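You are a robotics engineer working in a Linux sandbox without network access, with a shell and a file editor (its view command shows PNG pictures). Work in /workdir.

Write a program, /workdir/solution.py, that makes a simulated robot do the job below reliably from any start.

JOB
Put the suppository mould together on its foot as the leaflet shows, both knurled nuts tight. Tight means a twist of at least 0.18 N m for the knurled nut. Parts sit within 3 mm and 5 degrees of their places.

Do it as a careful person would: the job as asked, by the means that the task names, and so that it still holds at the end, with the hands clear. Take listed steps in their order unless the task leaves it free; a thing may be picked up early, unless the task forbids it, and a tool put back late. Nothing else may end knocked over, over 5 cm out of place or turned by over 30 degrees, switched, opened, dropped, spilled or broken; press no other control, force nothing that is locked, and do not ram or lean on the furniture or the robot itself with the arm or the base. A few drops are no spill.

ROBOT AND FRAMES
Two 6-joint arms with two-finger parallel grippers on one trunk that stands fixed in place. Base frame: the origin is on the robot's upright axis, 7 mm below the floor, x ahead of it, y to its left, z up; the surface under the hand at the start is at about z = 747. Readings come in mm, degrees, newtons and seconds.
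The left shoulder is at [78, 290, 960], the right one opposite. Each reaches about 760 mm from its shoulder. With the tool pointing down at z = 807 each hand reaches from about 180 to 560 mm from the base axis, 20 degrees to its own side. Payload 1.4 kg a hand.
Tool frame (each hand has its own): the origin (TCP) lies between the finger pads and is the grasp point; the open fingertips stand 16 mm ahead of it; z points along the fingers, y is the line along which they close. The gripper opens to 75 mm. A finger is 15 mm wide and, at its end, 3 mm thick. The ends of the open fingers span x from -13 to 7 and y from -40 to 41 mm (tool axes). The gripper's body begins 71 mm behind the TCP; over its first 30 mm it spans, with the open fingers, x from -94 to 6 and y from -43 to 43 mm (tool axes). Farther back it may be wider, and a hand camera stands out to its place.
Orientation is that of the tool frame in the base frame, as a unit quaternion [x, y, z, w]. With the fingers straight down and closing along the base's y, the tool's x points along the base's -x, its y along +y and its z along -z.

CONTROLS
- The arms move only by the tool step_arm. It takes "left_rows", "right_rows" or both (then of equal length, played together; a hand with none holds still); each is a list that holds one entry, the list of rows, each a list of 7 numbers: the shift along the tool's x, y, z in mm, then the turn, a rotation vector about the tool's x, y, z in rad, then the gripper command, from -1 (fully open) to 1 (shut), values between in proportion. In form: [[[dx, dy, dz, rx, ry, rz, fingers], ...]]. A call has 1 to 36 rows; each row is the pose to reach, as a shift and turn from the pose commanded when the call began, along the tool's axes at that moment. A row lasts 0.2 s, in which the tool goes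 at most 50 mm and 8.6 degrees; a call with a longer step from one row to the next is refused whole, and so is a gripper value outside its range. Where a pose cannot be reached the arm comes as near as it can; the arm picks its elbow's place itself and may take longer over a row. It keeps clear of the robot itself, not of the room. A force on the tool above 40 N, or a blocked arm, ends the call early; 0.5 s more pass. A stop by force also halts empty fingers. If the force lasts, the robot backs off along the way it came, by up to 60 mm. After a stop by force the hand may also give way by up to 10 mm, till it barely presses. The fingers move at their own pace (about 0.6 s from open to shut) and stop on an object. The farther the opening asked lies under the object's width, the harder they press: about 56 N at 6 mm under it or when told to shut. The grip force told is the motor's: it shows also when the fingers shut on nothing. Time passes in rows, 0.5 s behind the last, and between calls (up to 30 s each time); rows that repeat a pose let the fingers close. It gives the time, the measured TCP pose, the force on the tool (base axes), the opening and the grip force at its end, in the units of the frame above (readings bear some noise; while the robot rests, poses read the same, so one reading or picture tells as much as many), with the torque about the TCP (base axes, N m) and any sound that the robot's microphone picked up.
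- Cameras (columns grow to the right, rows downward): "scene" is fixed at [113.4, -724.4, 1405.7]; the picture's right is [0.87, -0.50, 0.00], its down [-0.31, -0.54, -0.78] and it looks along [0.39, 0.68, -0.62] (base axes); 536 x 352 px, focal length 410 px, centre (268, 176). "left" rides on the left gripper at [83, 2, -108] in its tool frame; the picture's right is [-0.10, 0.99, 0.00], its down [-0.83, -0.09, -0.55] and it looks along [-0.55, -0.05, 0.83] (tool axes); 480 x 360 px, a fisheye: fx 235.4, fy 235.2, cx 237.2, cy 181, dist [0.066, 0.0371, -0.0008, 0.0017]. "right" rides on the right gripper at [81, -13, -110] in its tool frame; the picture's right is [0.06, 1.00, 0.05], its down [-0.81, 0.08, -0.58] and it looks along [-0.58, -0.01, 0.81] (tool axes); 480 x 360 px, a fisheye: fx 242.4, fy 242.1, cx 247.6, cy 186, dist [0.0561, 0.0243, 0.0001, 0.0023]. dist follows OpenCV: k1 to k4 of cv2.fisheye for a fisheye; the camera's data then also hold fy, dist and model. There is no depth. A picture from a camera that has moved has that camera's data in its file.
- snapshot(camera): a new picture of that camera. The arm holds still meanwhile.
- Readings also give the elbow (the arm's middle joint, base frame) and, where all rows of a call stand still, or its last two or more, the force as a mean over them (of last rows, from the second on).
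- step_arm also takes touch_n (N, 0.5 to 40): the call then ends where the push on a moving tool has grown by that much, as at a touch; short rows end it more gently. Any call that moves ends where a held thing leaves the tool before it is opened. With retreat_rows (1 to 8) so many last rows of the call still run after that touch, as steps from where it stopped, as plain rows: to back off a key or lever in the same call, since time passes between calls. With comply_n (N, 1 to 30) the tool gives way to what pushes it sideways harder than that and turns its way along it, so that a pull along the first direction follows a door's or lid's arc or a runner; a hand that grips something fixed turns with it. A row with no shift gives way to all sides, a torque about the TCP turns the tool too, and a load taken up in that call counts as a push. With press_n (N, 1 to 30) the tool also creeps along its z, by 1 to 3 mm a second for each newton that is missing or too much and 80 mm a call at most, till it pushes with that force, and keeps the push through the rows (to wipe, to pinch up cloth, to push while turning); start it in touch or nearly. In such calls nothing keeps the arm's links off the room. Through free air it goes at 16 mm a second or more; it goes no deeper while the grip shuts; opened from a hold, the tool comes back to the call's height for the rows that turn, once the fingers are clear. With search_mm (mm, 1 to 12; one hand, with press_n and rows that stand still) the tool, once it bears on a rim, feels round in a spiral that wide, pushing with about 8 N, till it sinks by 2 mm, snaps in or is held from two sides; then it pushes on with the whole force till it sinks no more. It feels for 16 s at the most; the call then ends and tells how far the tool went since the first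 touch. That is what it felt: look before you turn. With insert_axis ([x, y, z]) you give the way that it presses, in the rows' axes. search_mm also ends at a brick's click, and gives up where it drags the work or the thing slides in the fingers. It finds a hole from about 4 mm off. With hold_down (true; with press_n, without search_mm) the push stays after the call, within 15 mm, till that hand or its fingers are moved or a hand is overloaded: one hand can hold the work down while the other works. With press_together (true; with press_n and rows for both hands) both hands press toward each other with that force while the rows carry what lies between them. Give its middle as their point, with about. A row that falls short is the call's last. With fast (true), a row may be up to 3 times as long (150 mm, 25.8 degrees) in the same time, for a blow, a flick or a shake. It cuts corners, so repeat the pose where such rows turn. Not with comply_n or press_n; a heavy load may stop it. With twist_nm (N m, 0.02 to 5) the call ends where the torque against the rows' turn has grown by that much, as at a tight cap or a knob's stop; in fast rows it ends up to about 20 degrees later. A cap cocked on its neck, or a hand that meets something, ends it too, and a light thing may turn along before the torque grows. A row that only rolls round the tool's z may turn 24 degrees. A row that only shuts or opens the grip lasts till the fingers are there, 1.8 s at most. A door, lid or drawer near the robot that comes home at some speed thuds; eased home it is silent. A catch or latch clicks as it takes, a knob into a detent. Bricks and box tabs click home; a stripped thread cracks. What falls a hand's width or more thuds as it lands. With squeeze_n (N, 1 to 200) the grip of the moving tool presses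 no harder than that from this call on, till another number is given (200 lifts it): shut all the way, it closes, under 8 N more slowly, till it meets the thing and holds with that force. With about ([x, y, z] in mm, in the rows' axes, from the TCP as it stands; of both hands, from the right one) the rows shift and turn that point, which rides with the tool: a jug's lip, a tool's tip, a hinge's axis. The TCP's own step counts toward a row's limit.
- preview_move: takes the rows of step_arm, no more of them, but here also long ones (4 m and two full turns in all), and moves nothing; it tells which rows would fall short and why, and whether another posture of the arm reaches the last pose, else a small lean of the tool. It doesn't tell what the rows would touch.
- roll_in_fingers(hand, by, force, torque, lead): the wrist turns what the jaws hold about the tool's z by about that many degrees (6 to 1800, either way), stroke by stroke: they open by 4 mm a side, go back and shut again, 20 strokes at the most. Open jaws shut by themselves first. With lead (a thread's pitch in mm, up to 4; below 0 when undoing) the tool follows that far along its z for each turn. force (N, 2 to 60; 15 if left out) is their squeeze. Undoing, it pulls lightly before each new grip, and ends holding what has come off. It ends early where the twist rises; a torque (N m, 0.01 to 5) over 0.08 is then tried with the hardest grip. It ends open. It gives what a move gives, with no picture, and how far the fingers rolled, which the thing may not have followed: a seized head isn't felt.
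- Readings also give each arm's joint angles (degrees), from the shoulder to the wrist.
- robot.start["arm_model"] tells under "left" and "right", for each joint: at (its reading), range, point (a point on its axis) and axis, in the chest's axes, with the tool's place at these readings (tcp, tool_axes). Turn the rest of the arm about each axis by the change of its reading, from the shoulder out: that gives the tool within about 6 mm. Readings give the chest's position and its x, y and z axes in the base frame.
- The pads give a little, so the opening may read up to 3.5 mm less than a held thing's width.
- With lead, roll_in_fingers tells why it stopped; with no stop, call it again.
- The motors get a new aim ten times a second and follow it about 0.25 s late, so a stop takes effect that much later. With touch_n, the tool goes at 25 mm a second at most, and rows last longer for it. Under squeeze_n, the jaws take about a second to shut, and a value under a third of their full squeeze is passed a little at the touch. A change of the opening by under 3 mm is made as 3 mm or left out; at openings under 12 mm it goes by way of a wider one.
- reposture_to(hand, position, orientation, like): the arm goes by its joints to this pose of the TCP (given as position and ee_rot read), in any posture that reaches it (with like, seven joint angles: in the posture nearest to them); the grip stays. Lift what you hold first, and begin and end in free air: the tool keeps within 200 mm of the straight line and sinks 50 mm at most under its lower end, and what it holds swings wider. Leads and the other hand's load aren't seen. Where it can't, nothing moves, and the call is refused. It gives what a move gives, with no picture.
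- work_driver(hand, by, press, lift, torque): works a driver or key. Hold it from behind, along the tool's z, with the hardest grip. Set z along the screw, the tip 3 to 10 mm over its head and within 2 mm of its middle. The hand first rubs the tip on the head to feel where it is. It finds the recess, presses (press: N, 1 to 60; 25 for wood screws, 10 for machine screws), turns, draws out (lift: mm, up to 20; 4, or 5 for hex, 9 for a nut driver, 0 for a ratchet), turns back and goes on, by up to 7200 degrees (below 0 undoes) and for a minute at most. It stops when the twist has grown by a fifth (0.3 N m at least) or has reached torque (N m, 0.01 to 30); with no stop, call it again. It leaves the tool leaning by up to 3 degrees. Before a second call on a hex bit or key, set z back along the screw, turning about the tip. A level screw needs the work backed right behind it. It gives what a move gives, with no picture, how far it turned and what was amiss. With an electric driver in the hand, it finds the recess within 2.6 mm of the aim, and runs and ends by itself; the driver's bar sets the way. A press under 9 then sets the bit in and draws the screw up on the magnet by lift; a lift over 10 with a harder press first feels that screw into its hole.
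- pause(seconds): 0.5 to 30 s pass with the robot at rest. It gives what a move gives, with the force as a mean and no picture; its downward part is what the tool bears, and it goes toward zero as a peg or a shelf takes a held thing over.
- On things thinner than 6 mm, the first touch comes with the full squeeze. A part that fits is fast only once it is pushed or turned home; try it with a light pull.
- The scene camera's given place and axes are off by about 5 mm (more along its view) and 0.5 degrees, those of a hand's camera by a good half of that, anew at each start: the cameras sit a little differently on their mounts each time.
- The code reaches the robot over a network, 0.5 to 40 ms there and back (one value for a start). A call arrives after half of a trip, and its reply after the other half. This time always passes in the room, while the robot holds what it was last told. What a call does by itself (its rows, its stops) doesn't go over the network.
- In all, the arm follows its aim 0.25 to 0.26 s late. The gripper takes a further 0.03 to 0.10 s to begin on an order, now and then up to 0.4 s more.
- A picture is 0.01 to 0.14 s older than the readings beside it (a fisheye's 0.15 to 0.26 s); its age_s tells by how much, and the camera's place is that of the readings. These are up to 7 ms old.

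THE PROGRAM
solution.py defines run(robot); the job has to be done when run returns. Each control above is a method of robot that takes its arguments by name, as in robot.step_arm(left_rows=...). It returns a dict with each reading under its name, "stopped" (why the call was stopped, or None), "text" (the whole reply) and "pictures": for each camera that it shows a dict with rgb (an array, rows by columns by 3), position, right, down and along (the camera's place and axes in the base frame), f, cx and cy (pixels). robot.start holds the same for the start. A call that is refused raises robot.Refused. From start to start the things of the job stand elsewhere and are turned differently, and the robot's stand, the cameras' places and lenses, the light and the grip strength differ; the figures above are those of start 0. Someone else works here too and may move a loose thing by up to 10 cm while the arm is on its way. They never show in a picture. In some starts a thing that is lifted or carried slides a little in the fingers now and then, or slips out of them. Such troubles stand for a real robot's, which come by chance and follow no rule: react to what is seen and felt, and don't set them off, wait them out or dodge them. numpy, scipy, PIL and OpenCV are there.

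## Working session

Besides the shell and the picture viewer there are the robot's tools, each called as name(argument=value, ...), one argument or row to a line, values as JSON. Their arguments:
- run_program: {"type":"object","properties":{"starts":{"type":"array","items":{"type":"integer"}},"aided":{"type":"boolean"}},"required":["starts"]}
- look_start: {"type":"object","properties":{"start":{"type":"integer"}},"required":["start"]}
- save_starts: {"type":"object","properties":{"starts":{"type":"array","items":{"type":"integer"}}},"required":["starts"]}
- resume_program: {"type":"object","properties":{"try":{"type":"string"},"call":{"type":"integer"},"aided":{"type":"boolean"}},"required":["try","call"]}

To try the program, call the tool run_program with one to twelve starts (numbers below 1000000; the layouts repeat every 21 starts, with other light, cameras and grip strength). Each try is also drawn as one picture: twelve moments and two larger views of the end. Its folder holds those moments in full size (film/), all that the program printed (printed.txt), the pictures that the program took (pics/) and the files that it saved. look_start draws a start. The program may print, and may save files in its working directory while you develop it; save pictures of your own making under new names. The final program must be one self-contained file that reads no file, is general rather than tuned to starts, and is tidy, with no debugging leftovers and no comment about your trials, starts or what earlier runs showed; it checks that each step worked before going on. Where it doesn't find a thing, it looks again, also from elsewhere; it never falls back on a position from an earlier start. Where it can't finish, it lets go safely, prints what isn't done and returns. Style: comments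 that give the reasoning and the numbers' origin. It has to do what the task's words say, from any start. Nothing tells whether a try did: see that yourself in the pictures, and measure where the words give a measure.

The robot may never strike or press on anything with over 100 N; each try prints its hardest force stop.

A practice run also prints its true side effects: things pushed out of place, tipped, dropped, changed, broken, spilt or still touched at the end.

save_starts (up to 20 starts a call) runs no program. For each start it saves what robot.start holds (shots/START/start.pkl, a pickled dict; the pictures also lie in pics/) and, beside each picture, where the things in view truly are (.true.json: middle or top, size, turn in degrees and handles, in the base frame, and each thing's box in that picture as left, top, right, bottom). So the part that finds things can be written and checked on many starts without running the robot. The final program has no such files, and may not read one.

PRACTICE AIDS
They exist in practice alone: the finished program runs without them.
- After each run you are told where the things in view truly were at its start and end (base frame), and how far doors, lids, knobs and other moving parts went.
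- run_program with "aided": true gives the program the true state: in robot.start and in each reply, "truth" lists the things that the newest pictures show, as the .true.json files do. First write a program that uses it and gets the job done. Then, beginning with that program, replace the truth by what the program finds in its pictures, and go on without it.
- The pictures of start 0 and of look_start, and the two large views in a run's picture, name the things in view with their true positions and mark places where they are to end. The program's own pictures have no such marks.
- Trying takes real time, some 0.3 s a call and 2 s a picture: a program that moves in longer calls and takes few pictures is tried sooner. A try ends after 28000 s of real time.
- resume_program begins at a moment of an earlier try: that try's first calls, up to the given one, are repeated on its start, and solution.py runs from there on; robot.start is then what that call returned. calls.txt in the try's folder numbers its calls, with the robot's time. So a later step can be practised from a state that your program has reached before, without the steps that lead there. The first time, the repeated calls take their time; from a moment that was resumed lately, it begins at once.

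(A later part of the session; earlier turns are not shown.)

```bash
cd /workdir && cat src/l_job.py
```

```text
# ----------------------------------------------------------------------------------------------
# The job
# ----------------------------------------------------------------------------------------------

PITCH = 1.25        # an M8 thread
# A nut that runs freely reads up to 0.12 N m, which is friction in the joints, and the pads slip on
# the knurl at about 0.55. So SNUG is the first sure sign of the seat, and TIGHT is 0.18 with a margin.
SNUG, FIRM, TIGHT = .18, .28, .38
PATIENCE = 12       # setbacks in one step


def leaflet():
    """The steps in the leaflet's order: the part, its place on the foot, and how far above that place
    it first meets a stud or a rim."""
    steps = [(name, 0, z, STUD_TOP - 1 - z) for name, z in zip(PLATES, PLATE_LEVELS)]
    steps += [("guide pin", x, STACK_TOP - PIN_SHAFT, PIN_SHAFT) for x in (-PIN_X, PIN_X)]
    steps += [("nut", x, STACK_TOP, STUD_TOP - STACK_TOP) for x in (-STUD_X, STUD_X)]
    steps += [("lid", 0, STACK_TOP - LID_PLUG, LID_PLUG)]
    return [SimpleNamespace(name=name, place=np.array([x, 0, z]), mouth=mouth, part=None, done=False)
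            for name, x, z, mouth in steps]


class Job(Handler):
    def __init__(self, robot):
        super().__init__(robot)
        self.planner, self.steps = Planner(self.world, self.space), leaflet()
        self.missing = set()        # sought in vain, and not sought again till they are needed
        self.detour = False         # after every second mishap the direct way is not simply tried again

    def relay(self, part, fittings=(), keep_off=()):
        plan = self.planner.relay(part, fittings, keep_off)
        if plan:
            if part.holder == "table":
                self.pick(part, plan.take)
            self.set_down(part, plan.put)
        return bool(plan)

    def draw_near(self, part):
        plan = self.planner.drag(part)
        if plan and plan.cleared:
            nearest = min(plan.cleared, key=lambda p: self.world.distance(part, self.world.hull(p)).min())
            return self.relay(nearest, keep_off=[plan.swept])
        if plan:
            self.pull(part, plan)
        return bool(plan)

    def seat(self, part, step, offset=0 * Z):
        """The pose of a part at an offset from its place, turned as it is now as far as it may be."""
        foot = self.world.frame(self.world.foot)
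        R = foot[:3, :3].T @ self.world.frame(part)[:3, :3]
        R = aligned(R[:, 2], Z) @ R if part.kind.round else rz(180 * (R[0, 0] < 0))
        return foot @ pose(R, step.place * self.world.scale + offset)

    def offset(self, part, step):
        """How far a part is from its place, along the foot's axes."""
        return apply(inv(self.world.frame(self.world.foot)), self.world.frame(part)[:3, 3]) - step.place * self.world.scale

    # ---- nuts --------------------------------------------------------------------------------

    def circle(self, hand, start, centre, first, last):
        """The postures that take the tool clockwise round a vertical axis, between two angles from the pose start."""
        angles = np.linspace(first, last, 2 + int(abs(last - first) / 14))[1:]
        return [self.posture(hand, turned_about(rz(-a), centre) @ start) for a in angles]

    def threads(self, nut, step, span):
        """Gives a nut that rests on its stud the first turn. It has caught the thread if it then stands a light pull."""
        hand, T = nut.holder, self.seat(nut, step, self.offset(nut, step) * [.5, .5, 1])
        self.move(hand, self.circle(hand, T @ inv(nut.T), T[:3, 3], 0, span), -2 * Z)
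        if self.lower(nut, T @ pose(rz(-span)), -3.0, 1.0) < 3:
            return True
        self.move(hand, self.circle(hand, shift(8 * Z) @ T @ inv(nut.T), T[:3, 3], span, 0))
        return False

    def stroke(self, hand, nut, span, stride):
        """Turns the gripped nut by up to span degrees, in small steps while it bears. Gives the angle, and
        whether the nut is tight; a weak grip slips before TIGHT, which shows as a twist that stays high."""
        start, turned, twists = self.world.tool(hand), 0, [SNUG * (stride < span)]
        while turned < span:
            onward = min(turned + (stride if twists[-1] < SNUG and max(twists) < FIRM else 4), span)
            self.move(hand, self.circle(hand, start, self.world.frame(nut)[:3, 3], turned, onward), fast=True)
            turned = onward
            twists.append(self.arms.reply[hand + "_wrist_torque"][2])
            if twists[-1] >= TIGHT or sum(twist >= FIRM for twist in twists) > 5:
                note("  twists", twists)  #DEV
                return turned, True
        note("  twists", twists)  #DEV
        return turned, False

    def tighten(self, nut, step, put):
        """Runs a started nut down stroke by stroke, seeing it sink, till the twist shows that it is tight."""
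        world, hand = self.world, put.hand
        world.put(nut, world.foot, pose(put.T[:3, :3], world.frame(nut)[:3, 3]), [.3, .3, 1], [.3, .3, 0])
        self.reach_for(hand, nut, put.grip.T, put.opening)
        for _ in range(int(1.5 * 360 * step.mouth / PITCH / put.span)):
            self.grasp(hand, nut, put.grip)
            turned, tight = self.stroke(hand, nut, put.span - 10, 360 if self.offset(nut, step)[2] > 2 else 21)
            self.release(hand, put.opening)
            nut.T = shift(-PITCH * turned / 360 * Z) @ nut.T
            world.doubt(nut, [0, 0, .2], 0)
            if tight:
                self.lift(hand)
                self.look(hand)
                note("  tight", self.offset(nut, step))  #DEV
                step.done = True
                return
            T = world.frame(nut) @ put.grip.T
            back = self.circle(hand, shift(4 * Z) @ T, world.frame(nut)[:3, 3], turned, 0)
            self.move(hand, [*back, *shaken(back[-1], self.posture(hand, T), 1.5, 2, 8)], fast=True)
            self.behold(hand, nut)
            note("  regrip", gap(world.frame(nut) @ put.grip.T, world.tool(hand))[:3], self.offset(nut, step)[2])  #DEV
            if norm(gap(world.frame(nut) @ put.grip.T, world.tool(hand))[:3]) > 2.5:
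                self.settle(hand, world.frame(nut) @ put.grip.T, within=2.0, size=1.5)
        raise Mishap("the nut does not get tight")

    # ---- fitting -----------------------------------------------------------------------------

    def engage(self, part, step, put):
        """Gets a held part started on its studs or in its hole. After a miss the aim is corrected by
        what the camera shows, and it also spirals outward in case that is itself off, most along a slanting view."""
        hand, mouth = part.holder, step.mouth * self.world.scale
        self.settle(hand, self.seat(part, step, (mouth + 12) * Z) @ inv(part.T))
        self.behold(hand, part)
        correction = np.zeros(3)
        slant = (inv(self.world.frame(self.world.foot)) @ self.world.tool(hand))[:3, 2] * [1, 1, 0]
        for attempt in range(10):
            aim, depth = rz(137 * attempt) @ X * .8 * np.sqrt(max(attempt - 1, 0)), 0
            aim += 2 * (aim @ slant) * slant
            for push in (0.0, 1.0, 2.0) if part.name == "nut" else (1.0, 2.2, 3.5):
                depth = max(0, depth - self.lower(part, self.seat(part, step, aim + correction + (mouth - depth) * Z), push))
                if depth > 5:
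                    break
            self.look(hand)
            offset = self.offset(part, step)
            note("  engage", attempt, aim[:2], offset - mouth * Z, angle_between(self.world.frame(part)[:3, 2], Z))  #DEV
            if self.threads(part, step, put.span - 10) if part.name == "nut" else self.started(part, step):
                return
            correction += .6 * np.clip(aim - offset, -3, 3) * [1, 1, 0]
            self.lower(part, self.seat(part, step, (mouth + 5) * Z))
        raise Mishap(f"the {part.name} does not go in")

    def started(self, part, step):
        """Whether a part would stay where it is if it were let go: a nut does on top of its stud."""
        offset = self.offset(part, step) - step.mouth * self.world.scale * Z
        above, aside = {"nut": (1.5, 3), "guide pin": (-4, 13)}.get(part.name, (-4, 6))    # 14 mm from a pin is the frame's window
        return offset[2] < above and norm(offset[:2]) < aside and angle(inv(self.seat(part, step)) @ self.world.frame(part)) < 25

    def hover(self, part, step, put):
        """Brings a held part over its place and makes sure of both. The part itself may hide the mould."""
        world, hand = self.world, put.hand
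        T = shift((step.mouth * world.scale + 25) * Z) @ put.T @ put.grip.T
        self.travel(hand, self.posture(hand, T))
        view = self.behold(hand, part)
        if angle(part.T @ put.grip.T) > 4:
            raise Mishap(f"the {part.name} has turned in the fingers")
        asides = [shift(45 * side * world.frame(world.foot)[:3, 1]) @ T for side in (-1, 1)]
        asides = [U for U in asides if self.space.strain(hand, U, put.grip.width, rise=0) < np.inf]
        while view.seen.keys().isdisjoint(world.mould()) and world.foot.holder and asides:
            self.glide(hand, asides.pop())
            view = self.look(hand)
        if view.seen.keys().isdisjoint(world.mould()):
            world.lose(world.foot)
        if not world.foot.holder or norm(self.seat(part, step)[:3, 3] - put.T[:3, 3]) > 10:
            raise Mishap("the mould is not where it was")

    def sink(self, part, step):
        """Lowers a started part. Where it catches, it is eased and tried a little aside. A pin that is
        held aslant would jam, so it is left to slide the last bit by itself."""
        rest, catches = 9 if part.name == "guide pin" and part.grip.way == 0 else 0, 0
        while catches < (2 if rest else 6) and self.offset(part, step)[2] > 1.5 * (1 + rest):
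            height = max(self.offset(part, step)[2] - 16, rest)
            short = self.lower(part, self.seat(part, step, height * Z), 2.0)
            if short > (8 if height else 1.5):
                aside, catches = rz(90 + 137 * catches) @ X, catches + 1
                note("  caught", height, short)  #DEV
                self.lower(part, self.seat(part, step, aside + (height + short + 2) * Z), -1.0)
                self.look(part.holder)
                self.lower(part, self.seat(part, step, (1 + catches) * aside + height * Z), 2.0, 3.0)

    def leave(self, part, step, opening):
        """Lets go of a part on the mould."""
        world, hand = self.world, part.holder
        height = (part.name == "nut") * (step.mouth * world.scale - .6)
        world.put(part, world.foot, self.seat(part, step, height * Z), [.5, .5, 2], .5)
        step.part = part
        self.release(hand, opening)
        self.lift(hand, 60)
        step.done = part in self.look(hand).seen and part.name != "nut" and self.in_place(step)
        note("  seated", self.offset(part, step), step.done)  #DEV

    def fit(self, part, step, put):
        note("fit", part.name)  #DEV
        self.hover(part, step, put)
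        self.engage(part, step, put)
        if part.name != "nut":
            self.sink(part, step)
        self.leave(part, step, put.opening)

    # ---- checking ----------------------------------------------------------------------------

    def in_place(self, step):
        """The job allows 3 mm and 5 degrees; some of that is left for the camera's error. Holes and studs centre the round parts."""
        tilt = angle_between(self.world.frame(step.part)[:3, 2], Z)
        return norm(self.offset(step.part, step) / (1 + step.part.kind.round * (X + Y))) < 2.2 and tilt < 3.5

    def inspect(self, step):
        """Whether the part is seen on the mould, from up to three sides. If not, it may have fallen off."""
        world, part = self.world, step.part
        top = apply(world.frame(part), part.kind.hull[:, 2].max() * Z)
        if any(part in self.peer(*post).seen for post in itertools.islice(self.vantages(top, world.foot.T[:3, 0]), 3)):
            return True
        T = world.frame(part)
        world.lose(part)
        if self.seek(part):
            step.part = None
        else:
            world.put(part, world.foot, T, [.5, .5, 2], .5)
        return False

    def secure(self, step):
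        """Sees to a part that is on the mould but not known to be home."""
        part = step.part
        if part.name == "nut" and not self.detour:
            self.tighten(part, step, self.best(self.planner.fittings(part, step.place), "reach the nut"))
        elif not self.inspect(step):
            step.done = step.part is part and part.name != "nut"    # it was felt to go in, and it is nowhere else
        elif part.name == "nut":
            return
        elif self.in_place(step):
            step.done = True
        else:
            take = self.best(self.planner.holds(part), f"take the {part.name} again")
            self.setbacks += 1
            if self.started(part, step) and self.setbacks % 3:
                self.take(part, take)
                self.sink(part, step)
                self.leave(part, step, take.opening)
            else:
                self.pick(part, take)

    # ---- going through the steps -------------------------------------------------------------

    @staticmethod
    def best(plans, purpose):
        if not plans:
            raise Mishap(f"there is no way to {purpose}")
        return plans[0]

    def unload(self, part, step):
        """Goes on with a part that is in a hand: from the grip that it now has, or by way of the table."""
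        planner, wanted = self.planner, part.name == step.name and not step.part
        hold, = planner.holds(part)
        puts = planner.fittings(part, step.place, [(hold.hand, hold.grip)]) if wanted and not self.detour else []
        if puts:
            self.fit(part, step, puts[0])
        elif not self.relay(part, planner.fittings(part, step.place) if wanted else ()):
            raise Mishap(f"there is no place to put the {part.name} down")

    def fetch(self, step):
        """Fits a part from the table, or does the next thing that it takes to get at one."""
        world, planner = self.world, self.planner
        parts = [part for part in world.named(step.name) if part.holder == "table"][::-1 if self.setbacks > 3 else 1]
        fittings = planner.fittings(self.best(parts, f"find the {step.name}"), step.place)
        for part in parts * (not self.detour):
            if plan := planner.carry(part, world.frame(part), fittings):
                self.pick(part, plan.take)
                return self.fit(part, step, plan.put)
        if not fittings:
            others = [planner.hindrance(lambda: planner.fittings(parts[0], step.place))]
        elif any(self.relay(part, fittings) for part in parts):
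            return None
        else:
            others = (planner.hindrance(lambda: planner.holds(part), part) for part in parts)
        keep_off = [world.hull(part) for part in (world.foot, *parts)]
        if any(other and self.relay(other, keep_off=keep_off) for other in others):
            return None
        if fittings and step.name in PLATES and self.draw_near(parts[0]):
            return None
        if fittings and self.setbacks % 2 and (plan := planner.nudge(parts[0])):
            return self.pull(parts[0], plan)
        return self.explore(parts[0] if fittings else world.foot)

    def explore(self, part):
        """Where no plan is found, some of what counts as taken may only not have been seen, or the part is not there at all."""
        views = [self.peer(*post) for post in itertools.islice(self.vantages(self.world.middle(part) + 20 * Z), 3)]
        if part is not self.world.foot and part.holder and not any(part in view.seen for view in views):
            self.world.lose(part)
        self.space.carve(views)
        raise Mishap(f"there is no way to get at the {part.name}")

    def advance(self, step):
        """Does the next thing that a step needs, going only by where everything is now."""
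        world = self.world
        if step.part and step.part.holder is not world.foot:
            step.part = None
        if not world.foot.holder and not self.seek(world.foot):
            raise Mishap("the foot is nowhere to be seen")
        for part in filter(None, map(self.load, SIDE)):
            return self.unload(part, step)
        for part in world.parts:
            if not part.holder and (part.name == step.name or part not in self.missing) and not self.seek(part):
                self.missing.add(part)
            if part.name == step.name and part.holder == "table" and not step.part and self.started(part, step):
                world.put(part, world.foot, world.frame(part), 1, 1)        # it has fallen into its place
                step.part = part
        if self.planner.shortfall(world.foot, world.frame(world.foot)) > 15 * self.steps[0].done + 10 * max(self.setbacks - 2, 0):
            return self.draw_near(world.foot) or self.explore(world.foot)
        if step.part:
            return self.secure(step)
        early = step is self.steps[0] and self.setbacks < 2 and self.planner.shut_in()
        return early and self.relay(early) or self.fetch(step)

    def recover(self, step):
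        """After a mishap: finds out what the hands hold, and takes them clear."""
        world = self.world
        for hand in SIDE:
            part, opening = self.load(hand), world.state[hand].opening
            if part and part.name == step.name and self.started(part, step):
                self.leave(part, step, part.grip.width + 12)
            elif part and not -6 < opening - part.grip.width < 8:
                world.lose(part)
            if abs(self.arms.q(hand) - PARKED[hand]).max() > 8:
                low = apply(world.tool(hand), self.outline(hand))[:, 2].min() - world.table
                if not self.load(hand) and self.arms.opening[hand] == 0:
                    self.release(hand, opening + 14)
                if low < 100 and leeway(world.posture(hand, shift(30 * Z) @ world.tool(hand))) > -3:
                    self.lift(hand, 30)
                self.look(hand, strict=True)

    def accomplish(self, step):
        """Works at a step till it is done. Raises the last mishap if there are too many."""
        self.setbacks, upset = 0, False
        for _ in range(45):
            checkpoint(self, step.name)  #DEV
            try:
                if upset:
                    self.recover(step)
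                self.detour, self.planner.whim = upset and self.setbacks % 2 == 0, np.clip(self.setbacks - 1, 0, 3)
                upset = False
                self.advance(step)
            except (Mishap, self.robot.Refused) as mishap:
                note("MISHAP", str(mishap))  #DEV
                self.setbacks, upset = self.setbacks + 1, True
                if self.setbacks > PATIENCE:
                    raise
            if step.done:
                return
            if self.setbacks > PATIENCE:
                break
        raise Mishap(f"the {step.name} does not get to its place")

    def review(self):
        """Looks at the mould from both ends. A part that is seen out of its place has to be done again.
        The plates are hidden by now, but they are down if the nuts are."""
        foot = self.world.frame(self.world.foot)
        for x in (-PIN_X, PIN_X):
            for post in itertools.islice(self.vantages(apply(foot, [x, 0, STUD_TOP + 20]), foot[:3, 0]), 1):
                self.peer(*post)
        for step in self.steps:
            note("review", step.name, self.offset(step.part, step))  #DEV
            step.done = step.name in PLATES or self.in_place(step)

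    def withdraw(self):
        """Puts down what is still in a hand, and takes the hands away."""
        undone = [step for step in self.steps if not step.done]
        actions = [lambda: self.recover(undone[0])] if undone else []
        for hand in sorted(SIDE, key=lambda hand: not self.load(hand)):
            actions += [lambda hand=hand: self.load(hand) and self.relay(self.load(hand))] * 2
            actions += [lambda hand=hand: self.travel(hand, PARKED[hand], None if self.load(hand) else FULLY_OPEN)]
        for action in actions:
            try:
                action()
            except (Mishap, self.robot.Refused) as mishap:
                print(f"While withdrawing, {mishap}.")


def run(robot):
    robot = Counting(robot)  #DEV
    job = Job(robot)
    if RESUME: job = restore(Job, robot, RESUME); job.survey = lambda: None  #DEV
    try:
        job.survey()
        for _ in range(2):
            for step in job.steps:
                if not step.done:
                    job.accomplish(step)
            job.review()
            if all(step.done for step in job.steps):
                break
    except Exception as error:      # whatever it was, the hands still have to let go and come clear
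        print(f"Giving up: {error!r}.")
        note(traceback.format_exc())  #DEV
    job.withdraw()
    undone = [step.name for step in job.steps if not step.done]
    print("Not done: " + ", ".join(undone) + "." if undone else "The mould is together and both nuts are tight.")
    print(round(time.time() - DEV.t0), DEV.mishaps)  #DEV
```

```bash
cd /workdir && cat src/f_world.py
```

```text
# ----------------------------------------------------------------------------------------------
# What is where: one Kalman filter over the parts' poses and the errors in the arms' readings
# ----------------------------------------------------------------------------------------------

# An arm's hidden errors (degrees, mm): mean and spread over many bundle adjustments of its pictures.
ARM_ERRORS = {"zero": ([0] * 6, [.4, .7, .6, 2.0, 1.6, 2.0]),          # the joints' zero points
              "stand": ([0, 0, 0, 0, -.5, 0], [8, 3, 3, .3, .5, .3]),  # shift and turn of the shoulder
              "mount": ([0] * 6, [2.8, 2.8, 2.8, .3, .3, .3]),         # shift and turn of the camera
              "drift": ([0] * 6, [.18, .1, .1, .15, .15, .15])}        # backlash and flex; they change as the arm moves
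MIDPLANE = shift([0, .5, 0])            # the fingers meet half a millimetre beside the TCP
PLATFORM = (172, 435, 895)              # front, sides and top of the robot's own platform
# Its top in strips, narrow enough to stay convex in a fisheye.
PLATFORM_TOP = [np.array(list(itertools.product((0, PLATFORM[0] - 4), (y, y + 58), [PLATFORM[2] - 5])), float)
                for y in range(-PLATFORM[1], PLATFORM[1], 58)]


class Part:
    """One thing of the kit. Its pose T is relative to its holder: "table", a hand or the foot; None if lost."""

    def __init__(self, kind, slot):
        self.kind, self.name, self.slot = kind, kind.name, slot
        self.holder, self.T, self.grip = None, np.eye(4), None


class World:
    def __init__(self, arms):
        self.arms = arms
        self.x, self.spread = np.zeros(0), np.zeros(0)
        self.scale_slot, self.table_slot = self.reserve([1.0], [.04]), self.reserve([741.0], [7.0])
        self.arm_slots = {hand: {name: self.reserve(*e) for name, e in ARM_ERRORS.items()} for hand in SIDE}
        self.parts = [Part(kind, self.reserve([0] * 6, [0] * 6)) for kind in KINDS.values() for _ in range(kind.count)]
        self.P = np.diag(self.spread ** 2)
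        self.foot = self.parts[0]
        self.state = arms.state()
        self.mounts, self.tints = {}, {hand: [] for hand in SIDE}
        for hand in SIDE:
            picture = arms.robot.start["pictures"][hand]
            axes = Rotation.from_matrix(np.c_[picture["right"], picture["down"], picture["along"]]).as_matrix()
            self.mounts[hand] = inv(reading(arms.robot.start, hand) @ MIDPLANE) @ pose(axes, picture["position"])

    def reserve(self, mean, spread):
        self.x, self.spread = np.r_[self.x, mean], np.r_[self.spread, spread]
        return np.arange(len(self.x) - len(mean), len(self.x))

    def named(self, name):
        return [part for part in self.parts if part.name == name]

    @property
    def scale(self):
        return self.x[self.scale_slot[0]]

    @property
    def table(self):
        return self.x[self.table_slot[0]]

    # ---- frames ------------------------------------------------------------------------------

    def error(self, hand, name):
        return self.x[self.arm_slots[hand][name]]

    def stand(self, hand):
        e = self.error(hand, "stand")
        return shift(e[:3]) @ turned_about(rot(np.radians(e[3:])), SHOULDER[hand])

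    def joint_error(self, hand):
        return self.error(hand, "zero") + self.error(hand, "drift")

    def tool(self, hand, q=None):
        """Where the tool truly is, now or at the joint readings q."""
        q = self.state[hand].q if q is None else q
        return self.stand(hand) @ forward(hand, q + self.joint_error(hand)) @ MIDPLANE

    def posture(self, hand, T):
        """The joint readings at which the tool truly is at T; None beyond the arm's length."""
        q = joints(hand, inv(self.stand(hand)) @ T @ inv(MIDPLANE))
        return None if q is None else q - self.joint_error(hand)

    def camera(self, hand):
        e = self.error(hand, "mount")
        return self.tool(hand) @ nudged(self.mounts[hand], np.r_[e[:3], np.radians(e[3:])])

    def frame(self, holder):
        if isinstance(holder, Part):
            return self.frame(holder.holder) @ nudged(holder.T, self.x[holder.slot])
        return self.tool(holder) if holder in SIDE else shift(self.table * Z)

    def hull(self, part, T=None):
        return apply(self.frame(part) if T is None else T, part.kind.hull * self.scale)

    def middle(self, part):
        return apply(self.frame(part), part.kind.middle * self.scale)

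    def mould(self):
        return [part for part in self.parts if self.foot in (part, part.holder)]

    def distance(self, part, points):
        return part.kind.shape.distance(apply(inv(self.frame(part)), points) / self.scale) * self.scale

    def slots_of(self, holder):
        if isinstance(holder, Part):
            return np.r_[holder.slot, self.slots_of(holder.holder)]
        return np.concatenate(list(self.arm_slots[holder].values())) if holder in SIDE else self.table_slot

    def sensitivity(self, frame, holder):
        """How frame(holder) shifts and turns with each entry of the state."""
        T, J = frame(holder), np.zeros((6, len(self.x)))
        for i in self.slots_of(holder):
            self.x[i] += 1e-4
            J[:, i] = gap(frame(holder), T) / 1e-4
            self.x[i] -= 1e-4
        return J

    # ---- changes -----------------------------------------------------------------------------

    def follow(self, state):
        """Takes over the arms' readings. What is known of the drift fades over some 15 degrees of motion."""
        for hand in SIDE:
            moved, slot = norm(state[hand].q - self.state[hand].q), self.arm_slots[hand]["drift"]
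            kept = np.exp(-moved / 15 - .1 * min(moved, 1))
            self.x[slot] *= kept
            self.P[slot] *= kept
            self.P[:, slot] *= kept
            self.P[slot, slot] += (1 - kept ** 2) * self.spread[slot] ** 2
        self.state = state

    def put(self, part, holder, T, mm, degrees, pivot=None):
        """Notes that a part is now held by holder at about T (base frame)."""
        part.holder, part.T, self.x[part.slot] = holder, inv(self.frame(holder)) @ T, 0
        self.P[part.slot], self.P[:, part.slot] = 0, 0
        self.doubt(part, mm, degrees, pivot)

    def doubt(self, part, mm, degrees, pivot=None):
        """Notes that a part may have shifted and turned so much, along and about its holder's axes."""
        pivot = apply(part.T, part.kind.middle) if pivot is None else pivot
        spread = np.diag(np.r_[np.broadcast_to(mm, 3), np.radians(np.broadcast_to(degrees, 3))])
        spread[:3, 3:] = np.cross(spread[3:, 3:], part.T[:3, 3] - pivot).T
        self.P[np.ix_(part.slot, part.slot)] += spread @ spread.T

    def resting(self, kind, T, way=None):
        """The pose on the table below T, in this or else the nearest of the ways in which that kind of part can lie."""
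        way = kind.ways[kind.way(T) if way is None else way]
        level = 2 if abs(way[2, 2]) < .9 else 0
        R = rz(heading(T[:3, level]) - heading(way[:3, level])) @ way[:3, :3]
        origin = apply(T, kind.middle * self.scale) - R @ kind.middle * self.scale
        return pose(R, [*origin[:2], self.table + way[2, 3] * self.scale])

    def lay(self, part, T, mm, degrees):
        """Notes that a part lies on the table at about T."""
        T = self.resting(part.kind, T)
        self.put(part, "table", T, [mm, mm, .15], [.05, .05, degrees if part.kind.period(T) > 1 else 0])

    def lose(self, part):
        """Notes that a part is gone. Its pose still tells where to begin the search."""
        part.T, part.holder = inv(self.frame("table")) @ self.frame(part), None

    def unsettle(self, part, mm, degrees):
        """Notes that a part may have slid so far on whatever it lies on."""
        self.doubt(part, [mm, mm, 0], [0, 0, degrees if part.kind.period(part.T) > 1 else 0])

    def jolt(self, part):
        """Notes that a part may have slid in the fingers, stuck on its way down, or been brushed aside."""
        if part.holder in SIDE:
            self.doubt(part, [4, .3, 4], [1, 8, 1], PAD)
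        elif part.holder == "table":
            self.unsettle(part, 5, 10)
        elif part.name not in PLATES or part is self.mould()[-1]:
            self.doubt(part, [.5, .5, 4], [1.5, 1.5, .3])

    # ---- looking -----------------------------------------------------------------------------

    def others(self, part):
        return [(p.kind.shape, self.frame(p)) for p in self.parts if p.holder and p is not part]

    def relative(self, view, holder):
        """How a frame as seen from the view's camera, and the scale, change with each entry of the state."""
        G = np.vstack([self.sensitivity(self.frame, holder) - view.sensitivity, np.eye(len(self.x))[self.scale_slot]])
        G[:3] -= np.cross(view.sensitivity[3:].T, self.frame(holder)[:3, 3] - view.eye).T
        return G

    def absorb(self, fit):
        PG = self.P @ fit.G.T
        gain = PG @ np.linalg.inv(np.eye(7) + fit.information @ fit.G @ PG)
        self.x += gain @ fit.pull
        self.P -= gain @ fit.information @ PG.T
        self.P = (self.P + self.P.T) / 2
        self.fold()

    def fold(self):
        for part in self.parts:
            part.T, self.x[part.slot] = nudged(part.T, self.x[part.slot]), 0

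    def examine(self, view, part, reach=25):
        """The fit of a part where it is believed to be, with a verdict from 0 to 1 on whether it is there."""
        view.camera = self.camera(view.hand)
        others, G = self.others(part), self.relative(view, part)
        fit = view.fit(part.kind.shape, self.frame(part), self.scale, G @ self.P @ G.T, others, reach)
        if fit:
            likeness = 1 if part.holder in SIDE else view.likeness(part.kind, fit.T, fit.scale, others)   # the fingers feel it
            fit.G, fit.verdict = G, fit.support * ramp(likeness, .1, .6) * ramp(fit.surprise, 12, 6)
        return fit

    def view(self, hand, picture):
        view = View(picture, hand, self.state, self.tints[hand])
        self.stage(view)
        for h, arm in self.state.items():
            for hull in finger_hulls(arm.opening) + HAND_BODY + (HAND_CAMERA if h != hand else []):
                view.paint(view.clear, apply(self.tool(h), hull), 0, 3)
        for strip in PLATFORM_TOP:
            view.paint(view.clear, strip, 0, 1)
        return view

    def stage(self, view):
        self.follow(view.state)
        view.camera, view.sensitivity = self.camera(view.hand), self.sensitivity(self.camera, view.hand)

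    def measure_mount(self, hand, picture):
        """The open fingers are in every picture, and they tell how the camera sits on its bracket."""
        view = View(picture, hand, self.state, self.tints[hand])
        self.stage(view)
        G = self.relative(view, hand)
        G[6] = 0                # the fingers do not share the kit's scale
        fit = view.fit(FingerOutline(self.state[hand].opening), self.tool(hand), 1.0, G @ self.P @ G.T)
        fit.G = G
        if fit.support > .5:
            self.absorb(fit)
        return fit.support > .5

    def track(self, view):
        """Refines all that the view shows. The clearest fits go first and narrow the search for the rest.
        view.seen gets the parts found in their places, view.missed the near ones that should have been."""
        self.stage(view)
        view.seen, view.missed = {}, {}
        view.fits = {}  #DEV
        for needed in (.88, .56):
            for part in self.parts:
                fit = part.holder and part not in view.seen and self.examine(view, part)
                view.fits[part] = fit or view.fits.get(part)  #DEV
                if not fit or fit.share < .28 and fit.size < 40:
                    continue
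                near = norm(fit.T[:3, 3] - view.eye) < 300
                if near and needed < .8 and fit.verdict < .8:
                    fit = self.reconsider(view, part, fit)
                    view.fits[part] = fit  #DEV
                if fit.verdict > needed - .06 * part.kind.round:
                    self.absorb(fit)
                    view.seen[part] = fit
                elif near and needed < .8 and fit.share > .45:
                    view.missed[part] = fit
        if self.foot in view.missed and any(part in view.seen for part in self.mould()):
            view.seen[self.foot] = view.missed.pop(self.foot)
        view.camera = self.camera(view.hand)

    def reconsider(self, view, part, poor):
        """A poor fit is given up for a clearly better one nearby."""
        P = self.P.copy()
        self.jolt(part)
        fit = self.examine(view, part)
        if fit and fit.verdict > max(poor.verdict + .15, .7) and fit.size > .7 * poor.size:
            note("  jolted", part.name, poor.verdict, fit.verdict, gap(fit.T, self.frame(part)) * [1, 1, 1, 57, 57, 57])  #DEV
            return fit
        self.P = P
        return poor

    def vacated(self, view, part):
        """Whether the view shows hardly an edge, or few edges and plain mat, where a missed part was."""
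        points = apply(self.frame(part), next(iter(part.kind.probes.values())) * self.scale)
        return view.missed[part].support < (.45 if np.mean(np.prod(view.colour("mat", points), 0)) > .5 else .2)

    def sightings(self, view, part, needed):
        """The fits of a lost part anywhere on the table, away from the parts that are known."""
        self.stage(view)
        kind, last, fits = part.kind, part.T, []
        step = 3 if kind.round else 5
        spots = np.mgrid[130:900:step, -800:700:step, 0:1].reshape(3, -1).T + self.table * Z
        spots = spots[norm(spots - view.eye) < 600]
        for other in self.parts:
            if other.holder == "table":
                near = np.flatnonzero(abs(spots[:, 1] - other.T[1, 3]) < other.kind.radius + 15)
                spots = np.delete(spots, near[self.distance(other, spots[near] + 8 * Z) < 3], 0)
        for T in [self.frame(part)] + [T for way in kind.ways for T in view.candidates(kind, way, spots, self.scale)]:
            self.lay(part, T, 100, 20)
            fits.append(self.examine(view, part, reach=8))
        fits = list(filter(None, fits))
        for fit in fits:
            fit.view, fit.camera = view, view.camera
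            if last[:3, 3].any():       # after the survey a far sighting has no rivals, so it counts only as a hint
                fit.verdict *= ramp(norm(fit.T[:3, 3] - view.eye), 1000, 350)
            fit.merit = fit.size * (fit.verdict - needed + .05) * (1 if kind.way(fit.T) or part.grip else 1.5)
        part.holder, part.T = None, last
        return [fit for fit in fits if fit.verdict > needed and (fit.share > .7 or fit.share > .4 and fit.size > 50)]

    def discover(self, views, parts, needed=.75):
        """Looks for lost parts in these views; the clearest sighting of each counts."""
        for name in KINDS:
            lost = [part for part in parts if part.name == name and not part.holder]
            found = [fit for view in views for fit in self.sightings(view, lost[0], needed)] if lost else []
            while lost and found:
                best = max(found, key=lambda fit: fit.merit)
                middle = apply(best.T, KINDS[name].middle)
                found = [fit for fit in found if norm(apply(fit.T, KINDS[name].middle) - middle) > 22]
                part = min(lost, key=lambda p: norm(p.T[:2, 3] - best.T[:2, 3]))
                turn = 180 * (part is self.foot and best.T[:3, 0] @ part.T[:3, 0] < 0)    # its ends keep their names
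                self.stage(best.view)
                self.lay(part, best.T @ pose(rz(turn)), 100, 20)
                fit = self.examine(best.view, part, reach=8)
                if fit and fit.verdict > needed - .05:
                    self.absorb(fit)
                    best.view.seen[part] = fit
                    lost.remove(part)
                else:
                    part.holder = None

    def guesses(self, views, part):
        """Poses in space, round where a part was lost, that have its colours in all views; random ones climb
        towards them. A colour counts less where a known part accounts for it."""
        kind, chance, terms = part.kind, np.random.default_rng(0), []
        pivot = next(iter(kind.probes.values())).mean(0) * self.scale
        for view, (colour, probes) in itertools.product(views, kind.probes.items()):
            colour, worth = colour.replace("metal", "light"), np.ones_like(view.clear)      # off the mat, only its shine tells
            for other in self.parts:
                if other.holder:
                    view.paint(worth, self.hull(other), .6 if colour in other.kind.probes else 1, 1)
            fits = cv2.GaussianBlur(np.where(view.clear, view.colours[colour] * worth / 255, .6), (0, 0), 2)
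            terms.append((view, fits, probes * self.scale - pivot))

        def merits(p, R):
            fit = [sample(fits, view.project(p[:, None] + probes @ R.transpose(0, 2, 1))).mean(1) for view, fits, probes in terms]
            return np.mean(fit, 0) * (p[:, 2] > self.table + 4)

        p = np.r_[part.T[:2, 3], self.table] + chance.uniform([-110, -110, 5], [110, 110, 95], (30000, 3))
        R = part.T[:3, :3] @ rot(chance.normal(0, [.6, .15, .4] if part.name in PLATES else 2, p.shape))
        best = np.argsort(-merits(p, R))[:1500]
        p, R, merit = p[best], R[best], 0
        for mm in np.geomspace(12, 1, 120):
            q, S = p + chance.normal(0, mm / 2, p.shape), R @ rot(chance.normal(0, mm / np.ptp(kind.hull, axis=0)[[1, 0, 0]], p.shape))
            better = (new := merits(q, S)) > merit
            p[better], R[better], merit = q[better], S[better], np.maximum(new, merit)
        hulls = (p[:, None] + (kind.hull * self.scale - pivot) @ R.transpose(0, 2, 1)).reshape(-1, 3)
        air = np.min([hulls[:, 2] - self.table] + [self.distance(other, hulls) for other in self.parts if other.holder], 0)
        merit *= air.reshape(len(p), -1).min(1) < 10        # it has to lie on something
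        return [pose(R[i], p[i] - R[i] @ pivot) for i in np.argsort(-merit)[:300:3] if merit[i] > .65]

    def consensus(self, views, part, T):
        """Lays a part's edges on one view after the other, starting from T."""
        spread, others, fits = np.diag([4, 4, 4, .2, .2, .2, 0]) ** 2, self.others(part), {}
        for view in views:
            fit = view.fit(part.kind.shape, T, self.scale, spread, others, 4)
            if fit and fit.share > .25:
                T, fits[view] = fit.T, fit
                fit.verdict = fit.support * ramp(view.likeness(part.kind, T, self.scale, others), .1, .6)
                spread = np.linalg.solve(np.eye(7) + spread @ fit.information, spread) + np.diag([1, 1, 1, .03, .03, .03, 0]) ** 2
        return SimpleNamespace(T=T, verdict=sum(fit.verdict for fit in fits.values()) / max(len(fits), 2),
                               merit=sum(fit.size * fit.verdict ** 3 for fit in fits.values()))

    def triangulate(self, views, part, needed):
        """Looks in several close views for a part that has fallen on or against others."""
        kind = part.kind
        guesses = self.guesses(views, part) + [shift(-depth * Z) @ self.frame(part) for depth in range(0, 100, 5)]
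        found = sorted((self.consensus(views, part, T) for T in guesses), key=lambda fit: -fit.merit)
        best = max((self.consensus(views * 2, part, fit.T) for fit in found[:8]), key=lambda fit: fit.merit)
        T = best.T
        note("  triangulated", part.name, best.verdict, apply(inv(self.frame(self.foot)) @ T, kind.middle).round(), angle_between(T[:3, 2], Z))  #DEV
        if best.verdict < needed:
            return
        if part.name in PLATES and T[2, 2] < 0:
            T = T @ turned_about(rx(180), kind.middle * self.scale)
        T = T @ pose(rz(180 * (T[2, 1] < 0)))       # of two poses that look alike, the one that the ways of lying list
        flat = self.resting(kind, T)
        if kind.round:
            T = pose(aligned(flat[:3, 2], T[:3, 2]) @ flat[:3, :3], T[:3, 3])
        if norm(self.hull(part, T) - self.hull(part, flat)).max() < 4.5:
            self.lay(part, T, 2, 3)
        else:
            self.put(part, "table", T, 2, 3)

    def calibrate(self, views):
        """The first estimate. The readings are degrees off, too far for the filter to begin from, so the
        large parts are found in each view by itself, and the arms' errors are adjusted till the views agree."""
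        seen = []
        for part in self.parts[:4]:
            fits = [max(found, key=lambda fit: fit.merit) for view in views if (found := self.sightings(view, part, .75))]
            groups = [[f for f in fits if norm(f.T[:3, 3] - fit.T[:3, 3]) < 70] for fit in fits]
            group = max(groups, key=lambda g: sum(fit.merit for fit in g), default=[])
            seen += [(part, fit) for fit in sorted(group, key=lambda fit: fit.merit)]
        for part, fit in seen:
            self.lay(part, fit.T, 100, 20)
        free = np.flatnonzero(np.diag(self.P))
        drift = np.concatenate([slots["drift"] for slots in self.arm_slots.values()])
        prior, mean = np.linalg.inv(self.P[np.ix_(free, free)]), self.x[free]
        for tolerance in (3000, 1000, 300, 100, 30, 20):
            H, b = prior.copy(), prior @ (mean - self.x[free])
            for part, fit in seen:
                self.stage(fit.view)
                T, G = fit.view.camera @ inv(fit.camera) @ fit.T, self.relative(fit.view, part)
                if T[:3, 0] @ self.frame(part)[:3, 0] < 0:
                    T = T @ pose(rz(180))
                error = np.r_[gap(T, self.frame(part)), fit.scale - self.scale]
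                turn = block_diag(*[fit.view.camera[:3, :3] @ fit.camera[:3, :3].T] * 2, 1)
                W = turn @ fit.information @ turn.T
                W = np.linalg.solve(np.eye(7) + W @ (G[:, drift] * self.spread[drift] ** 2) @ G[:, drift].T, W)
                W /= 1 + error @ W @ error / tolerance
                G[:, drift] = 0
                H += G[:, free].T @ W @ G[:, free]
                b += G[:, free].T @ W @ error
            self.x[free] += np.linalg.solve(H, b)
        # The same pictures go through the filter next, so most of the certainty is given back.
        self.P[np.ix_(free, free)] = np.linalg.inv(prior + (H - prior) / 20)
        self.fold()
```

```bash
cd /workdir && cat t30.py t43.py lk.py ck.py; cat src/d_hand.py; ls shots | head -100 | tr '\n' ' '
```

```text
from lk import *
import sys
for run in sys.argv[1:]:
  rows={'left':[], 'right':[]}
  for f in sorted(glob.glob(f'runs/{run}/look*.pkl'))[::2]:
    d=pickle.load(open(f,'rb'));rgb=cv2.imdecode(d['lens']['rgb'],1).astype(np.float32)
    r, g, b = np.log(cv2.GaussianBlur(rgb, (0, 0), .7) + 8).transpose(2, 0, 1)
    red, blue = r - g, b - g
    green = (red + blue < -.2) & (red < -.05) & (blue < -.02)
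    rows[d['hand']].append([int(f[-8:-4]),green.mean()]+[np.median(c[green]) for c in (red+blue, g)])
  for h,a in rows.items():
    a=np.array(a)
    if len(a): print(run,h,len(a),'chroma pct',np.percentile(a[:,2],[0,10,50,90,97,100]).round(2),'g',np.percentile(a[:,3],[0,3,10,50,90,100]).round(2))
from lk import *
ims=[]
for c in (207,213):
    w,v=look('050_start97',c);p=w.parts[2];p.holder=None
    print(c,w.tints,[(f.T[:3,3].round(),round(f.verdict,2)) for f in w.sightings(v,p,.1)])
    rgb=v.lens['rgb'].astype(np.float32);r,g,b=np.log(cv2.GaussianBlur(rgb,(0,0),.7)+8).transpose(2,0,1)
    print('mat',[np.median((x)[20:60,20:60] if c==207 else x[20:60,260:330]).round(2) for x in (r-g,b-g,g)])
    ims.append(np.hstack([cv2.resize(v.colours[k][::-1,::-1],(320,240)) for k in ('mat','light','dark')]))
cv2.imwrite('v/m.png',np.vstack(ims))
"""offline replay of one kept look"""
from dev import *
load(globals(),'j')
START=pickle.load(open('v/w0.pkl','rb'))['start']
def look(run,call,track=True):
    f=min(glob.glob((f'runs/{run}' if '_' in run else f'runs/{run}*')+'/look*.pkl'),key=lambda f:abs(int(f[-8:-4])-call));d=pickle.load(open(f,'rb'));st={h:SimpleNamespace(**a) for h,a in d['state'].items()}
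    w=World(SimpleNamespace(robot=SimpleNamespace(start=START),state=lambda:st));w.x,w.P,w.mounts=d['x'],d['P'],d['mounts']
    for p,(h,T) in zip(w.parts,d['parts']): p.holder,p.T=w.foot if h=='foot' else h,T
    v=w.view(d['hand'],{**d['lens'],'rgb':cv2.imdecode(d['lens']['rgb'],1)})
    if track: w.track(v)
    return w,v
def crop(w,v,c,r=30,size=400,parts=None,bare=False,fits=False):
    k=size/(2*r*v.lens['f']/norm(c-v.eye));c=v.project(c)
    M=np.array([[-k,0,size/2+k*c[0]],[0,-k,size/2+k*c[1]]]);im=cv2.warpAffine(np.ascontiguousarray(v.lens['rgb'][...,::-1]),M,(size,size),flags=cv2.INTER_CUBIC)
    im=(255*(im/max(np.percentile(im,99.5),60)).clip(0,1)**.8).astype(np.uint8)
    for p in parts or w.parts:
        if not p.holder: continue
        o=Outline(v,p.kind.shape,v.fits[p].T if fits and v.fits[p] else w.frame(p),w.scale,[] if bare else w.others(p))
        if not len(o.uv): continue
        off,st=v.match(o,2)
        for u,a,b in zip(o.uv,off,st): cv2.circle(im,tuple(np.round(M@np.r_[u,1]).astype(int)),1,(0,0,255) if b>0 and abs(a)<.9 else (255,255,0) if b>0 else (255,0,255),-1)
    return im
"""offline job from a checkpoint"""
from dev import *
import time
load(globals(),'l')
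_n=note;exec(open('src/zdev.py').read());note=_n
def job(run,call):
    f=min(glob.glob(f'runs/{run}/ck*.pkl'),key=lambda f:abs(int(f.split('ck')[-1][:-4])-call))
    return restore(Job,SimpleNamespace(),f)


# ----------------------------------------------------------------------------------------------
# The hand's own shape, in the tool frame
# ----------------------------------------------------------------------------------------------

# Sections of a finger from its outline in the hand cameras: z, thickness, x of the back edge.
FINGER = np.array([[15.4, 2.8, -2], [9.6, 3.73, -9.5], [1.6, 5.21, -16.8], [-8.4, 6.78, -23.2], [-18.4, 10.03, -29.8],
                   [-33.4, 16.39, -40.1], [-48.4, 22.62, -51], [-59.4, 24.25, -60]])
FINGER_FRONT, FINGERTIP = 6.6, np.array([2.6, 0.0, 15.4])
PAD = np.array([2.0, 0.0, 11.0])        # the middle of the last centimetre of the pads, which does the holding
FULLY_OPEN = 75.0


def block_points(xs, ys, zs):
    """Points over the faces of a block, closer together than a stud could pass unnoticed."""
    points = np.array(list(itertools.product(*(np.linspace(a, b, 2 + int((b - a) / 12)) for a, b in (xs, ys, zs)))))
    return points[((points == points.min(0)) | (points == points.max(0))).any(1)]


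HAND_BODY = [block_points((-94, 7), (-50, 50), (-100, -64)), block_points((-80, -8), (-36, 36), (-240, -100))]
HAND_CAMERA = [block_points((62, 102), (-30, 30), (-135, -95)), block_points((-10, 70), (-15, 15), (-160, -115))]


def finger_hulls(opening):
    """Point sets whose convex hulls make up the two fingers."""
    return [np.array([(x, side * (opening / 2 + y), z) for z, thick, back in FINGER[i:i + 2]
                      for x, y in ((FINGER_FRONT, 0), (FINGER_FRONT, thick), (back, 0), (back, thick * .7))])
            for side in (-1, 1) for i in range(len(FINGER) - 1)]


@functools.cache
def finger_points(opening):
    """Points over the fingers. Their backs, which the camera sees only in part, are taken to run straight to the body's corner."""
    hulls = np.array(finger_hulls(opening))
    backs = [np.linspace((-17, side * opening / 2, 2), (-94, side * (opening / 2 + out), -64), 10)
             for side in (-1, 1) for out in (0, 20)]
    return np.unique(np.round(np.vstack([(hulls[:, :, None] + hulls[:, None, 1::2]).reshape(-1, 3) / 2, *backs]), 1), axis=0)


class FingerOutline:
    """The fingers' edges as their own camera sees them, in the manner of a Shape."""

    def __init__(self, opening):
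        self.shape = Shape()
        z, thick, back = FINGER[1:].T
        for side in (-1, 1):
            lines = [np.c_[FINGER_FRONT + 0 * z, side * (opening / 2 + thick), z]]
            if opening > 40:
                lines.append(np.c_[back, side * opening / 2 + 0 * z, z][:-2])
            for line in lines:
                for a, b in zip(line, line[1:]):
                    self.shape.line(a, b, X, X, step=2.0)
            self.shape.edge((FINGERTIP + side * (opening / 2 + 1.2) * Y)[None], Y, X, X, 4.0, 4.0)

    def edges(self, eye):
        return self.shape.samples[:, :3], self.shape.samples[:, 3:6], self.shape.samples[:, 12]

    def hides(self, eye, points, grow):
        return np.zeros(len(points), bool)
0 1 10 11 12 13 14 15 16 17 18 19 2 20 21 22 23 24 25 26 27 28 29 3 30 31 32 33 34 35 36 37 38 39 4 5 6 7 8 9 
```

```bash
cd /workdir && ls runs/050_start97 | head -30; ls shots/0 shots/0/pics; cat mont.py; cat src/k_handle.py
```

```text
calls.txt
ck111.pkl
ck126.pkl
ck146.pkl
ck168.pkl
ck195.pkl
ck201.pkl
ck207.pkl
ck273.pkl
ck345.pkl
ck395.pkl
ck405.pkl
ck42.pkl
ck466.pkl
ck534.pkl
ck613.pkl
ck696.pkl
ck752.pkl
ck81.pkl
ck814.pkl
ck96.pkl
film
film.png
look0045.jpg
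look0045.pkl
look0049.jpg
look0049.pkl
look0052.jpg
look0052.pkl
look0054.jpg
shots/0:
pics
start.pkl

shots/0/pics:
000_left.json
000_left.png
000_left.true.json
000_right.json
000_right.png
000_right.true.json
000_scene.json
000_scene.png
000_scene.true.json
import sys,cv2,glob,numpy as np
# usage: mont.py out cols scale [rot] files...
out,cols,sc=sys.argv[1],int(sys.argv[2]),float(sys.argv[3]); fs=sys.argv[4:]
ro=fs[0]=='rot'
if ro: fs=fs[1:]
ims=[]
for f in fs:
    im=cv2.imread(f)
    if ro: im=im[::-1,::-1]
    im=cv2.resize(im,None,fx=sc,fy=sc,interpolation=cv2.INTER_CUBIC if sc>1 else cv2.INTER_AREA)
    cv2.putText(im,f.split('/')[-1][:-4],(3,12),0,.45,(0,255,255),1); ims.append(im)
H=max(i.shape[0] for i in ims);W=max(i.shape[1] for i in ims)
M=np.zeros((H*-(-len(ims)//cols),W*cols,3),np.uint8)
for k,i in enumerate(ims): M[k//cols*H:k//cols*H+i.shape[0],k%cols*W:k%cols*W+i.shape[1]]=i
cv2.imwrite(out,M)


# ----------------------------------------------------------------------------------------------
# Handling parts on the table
# ----------------------------------------------------------------------------------------------

class Handler(Mover):
    def behold(self, hand, part):
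        """Makes sure that a part is where it should be. After setbacks a poorer sight of it will do."""
        view = self.look(hand)
        if part in view.missed and (part in view.seen or not part.holder):
            raise Mishap(f"the {part.name} has been moved")
        if part not in view.seen and (view.missed[part].verdict if part in view.missed else .45) < .56 - .04 * min(self.setbacks, 4):
            raise Mishap(f"the {part.name} is not where it was")
        return view

    def reach_for(self, hand, part, T, opening, under=False):
        """Brings the open hand to the pose T in the part's frame, looking twice on the way down. To get under an edge it comes in aslant."""
        world = self.world
        back = Z - .8 * under * unit(world.frame(part)[:3, :3] @ T[:3, 2] * [1, 1, 0])
        self.travel(hand, self.posture(hand, shift(20 * Z + 25 * back) @ world.frame(part) @ T), opening)
        world.unsettle(part, 1.0, 1.0)
        self.behold(hand, part)
        self.settle(hand, shift(25 * back) @ world.frame(part) @ T, within=2.5)
        self.behold(hand, part)
        self.glide(hand, shift(3 * back) @ world.frame(part) @ T)
        self.settle(hand, world.frame(part) @ T, within=1.2, tries=3, size=1.5)
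        if norm(gap(world.frame(part) @ T, world.tool(hand))[:3]) > 6:
            raise Mishap(f"the hand does not get down to the {part.name}")

    def lift(self, hand, height=45):
        self.glide(hand, shift(height * Z) @ self.world.tool(hand))

    def grasp(self, hand, part, grip):
        opening = self.fingers(hand, 0, grip.squeeze)
        note("  shut", opening, grip.width)  #DEV
        if not -5 < opening - grip.width < 3 + abs(grip.skew) / 8:
            if part.holder == "table":
                self.world.lose(part)
            raise Mishap(f"the {part.name} is not between the fingers")

    def release(self, hand, opening):
        """Lets go. The joints are commanded to where they are, or the hand would spring away."""
        self.trim[hand] = np.zeros(6)
        self.command(hand, [self.arms.q(hand) - DROOP])
        self.fingers(hand, min(opening, FULLY_OPEN))

    def take(self, part, take):
        world, hand, grip = self.world, take.hand, take.grip
        note("pick", hand, part.name, grip.lean, grip.skew, "way", grip.way)  #DEV
        self.reach_for(hand, part, grip.T, take.opening, grip.under)
        self.grasp(hand, part, grip)
        world.unsettle(part, 1.0, 2.0 + abs(grip.skew) / 2)
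        self.look(hand)
        # The pads centre the part and square it up; where it sits between them was just seen.
        d = gap(inv(world.tool(hand)) @ world.frame(part), inv(grip.T))
        note("  in hand", d[:3], np.degrees(d[3:]))  #DEV
        held = nudged(inv(grip.T), d if grip.skew else d * [1, 0, 1, 0, 1, 0])
        world.put(part, hand, world.tool(hand) @ held, [.6, .3, .6], [.5, 1.0, .3], PAD)
        part.grip = grip

    def pick(self, part, take):
        """Takes a part and lifts it, off the studs if need be."""
        world = self.world
        top = world.frame(world.foot)[2, 3] + STUD_TOP * world.scale * (part.holder is world.foot)
        self.take(part, take)
        self.lift(take.hand, max(45, top + 25 - world.hull(part)[:, 2].min()))
        self.look(take.hand)

    def lower(self, part, T, push=0.0, size=2.0):
        """Lowers a held part to T with a fading shake and bears down on it. Where nothing holds it up, it sinks
        some 4 mm more for each newton; the push is scaled to the posture to keep it so. Gives how far above T it ends."""
        hand = part.holder
        q = self.posture(hand, T @ inv(part.T))
        give = (forward(hand, q + lead(hand, q, Z)) - forward(hand, q))[2, 3]
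        self.move(hand, shaken(self.arms.q(hand), q, size), -push * np.clip(3.5 / give, .5 if part.kind.round else 1, 2.5) * Z)
        d = gap(self.world.frame(part), T)
        note("  lower", d[:3], np.degrees(d[3:]), self.arms.reply[hand + "_ft_force"], give)  #DEV
        return d[2]

    def set_down(self, part, put):
        world, hand = self.world, put.hand
        note("set down", part.name, put.T[:3, 3])  #DEV
        tool = put.T @ put.grip.T
        self.travel(hand, self.posture(hand, shift(45 * Z) @ tool))
        self.look(hand)
        if angle(part.T @ put.grip.T) > 6 + abs(put.grip.skew):
            raise Mishap(f"the {part.name} has turned in the fingers")
        T = tool @ part.T
        T = shift((world.table - world.hull(part, T)[:, 2].min()) * Z) @ T
        self.glide(hand, shift(10 * Z) @ T @ inv(part.T))
        self.lower(part, T, 1.0, 1.2)
        self.release(hand, put.opening)
        world.lay(part, world.frame(part), 1.5, 4)
        self.lift(hand)
        if put.grip.under:
            world.lose(part)        # it has tipped over, so where it lies has to be seen anew
        else:
            self.behold(hand, part)

    def haul(self, hand, way, force):
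        """Drags what the hand has hold of by the vector way. The arm is so soft that it has to lead by
        centimetres, so the pull is adjusted stage by stage to how far it has stayed behind."""
        start, stages = self.world.tool(hand), 1 + int(norm(way) / 12)
        self.trim[hand] = np.zeros(6)
        for stage in range(1, stages + 7):
            goal = shift(way * min(stage / stages, 1) + FLEX * force * [1, 1, 0]) @ start
            self.move(hand, shaken(self.arms.q(hand), self.posture(hand, goal), 1.0, 3, 6), force)
            lag = gap(goal, self.world.tool(hand))[:3] * [1, 1, 0]
            note("  haul", force, lag)  #DEV
            if stage >= stages and lag @ unit(way) < 6:
                break
            force = force + .1 * np.clip(lag, -15, 15)
        return way - lag

    def pull(self, part, plan):
        world, hand = self.world, plan.hand
        note("pull", hand, part.name, plan.point, plan.way, "lean", angle_between(plan.T[:3, 2], -Z), plan.run_up)  #DEV
        self.reach_for(hand, part, plan.T, plan.opening)
        if part is world.foot and not 4 < self.fingers(hand, 0, 200) < 11:
            raise Mishap("the stud is not between the fingers")
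        # The foot takes about 10 N lengthwise and 6 when one end swings. A fingertip has to bear down
        # behind a plate, and as it sinks it takes up half of its run-up.
        T, along = world.frame(part), unit(plan.way)
        force = 6 * along + 4.5 * (along @ T[:3, 0]) * T[:3, 0] - Z if part is world.foot else 3 * along - 2.5 * Z
        moved = self.haul(hand, plan.way + plan.run_up / 2 * along, force) - plan.run_up / 2 * along
        world.lay(part, dragged(part.kind, T, plan.point, moved)[-1], 3 + plan.run_up / 3, 1)
        world.doubt(part, 0, [0, 0, 6], apply(part.T, plan.point))
        T = world.frame(part)  #DEV
        self.release(hand, plan.opening)
        self.lift(hand)
        self.behold(hand, part)
        note("  moved", moved, "surprise", gap(world.frame(part), T)[[0, 1, 5]] * [1, 1, 57])  #DEV
```

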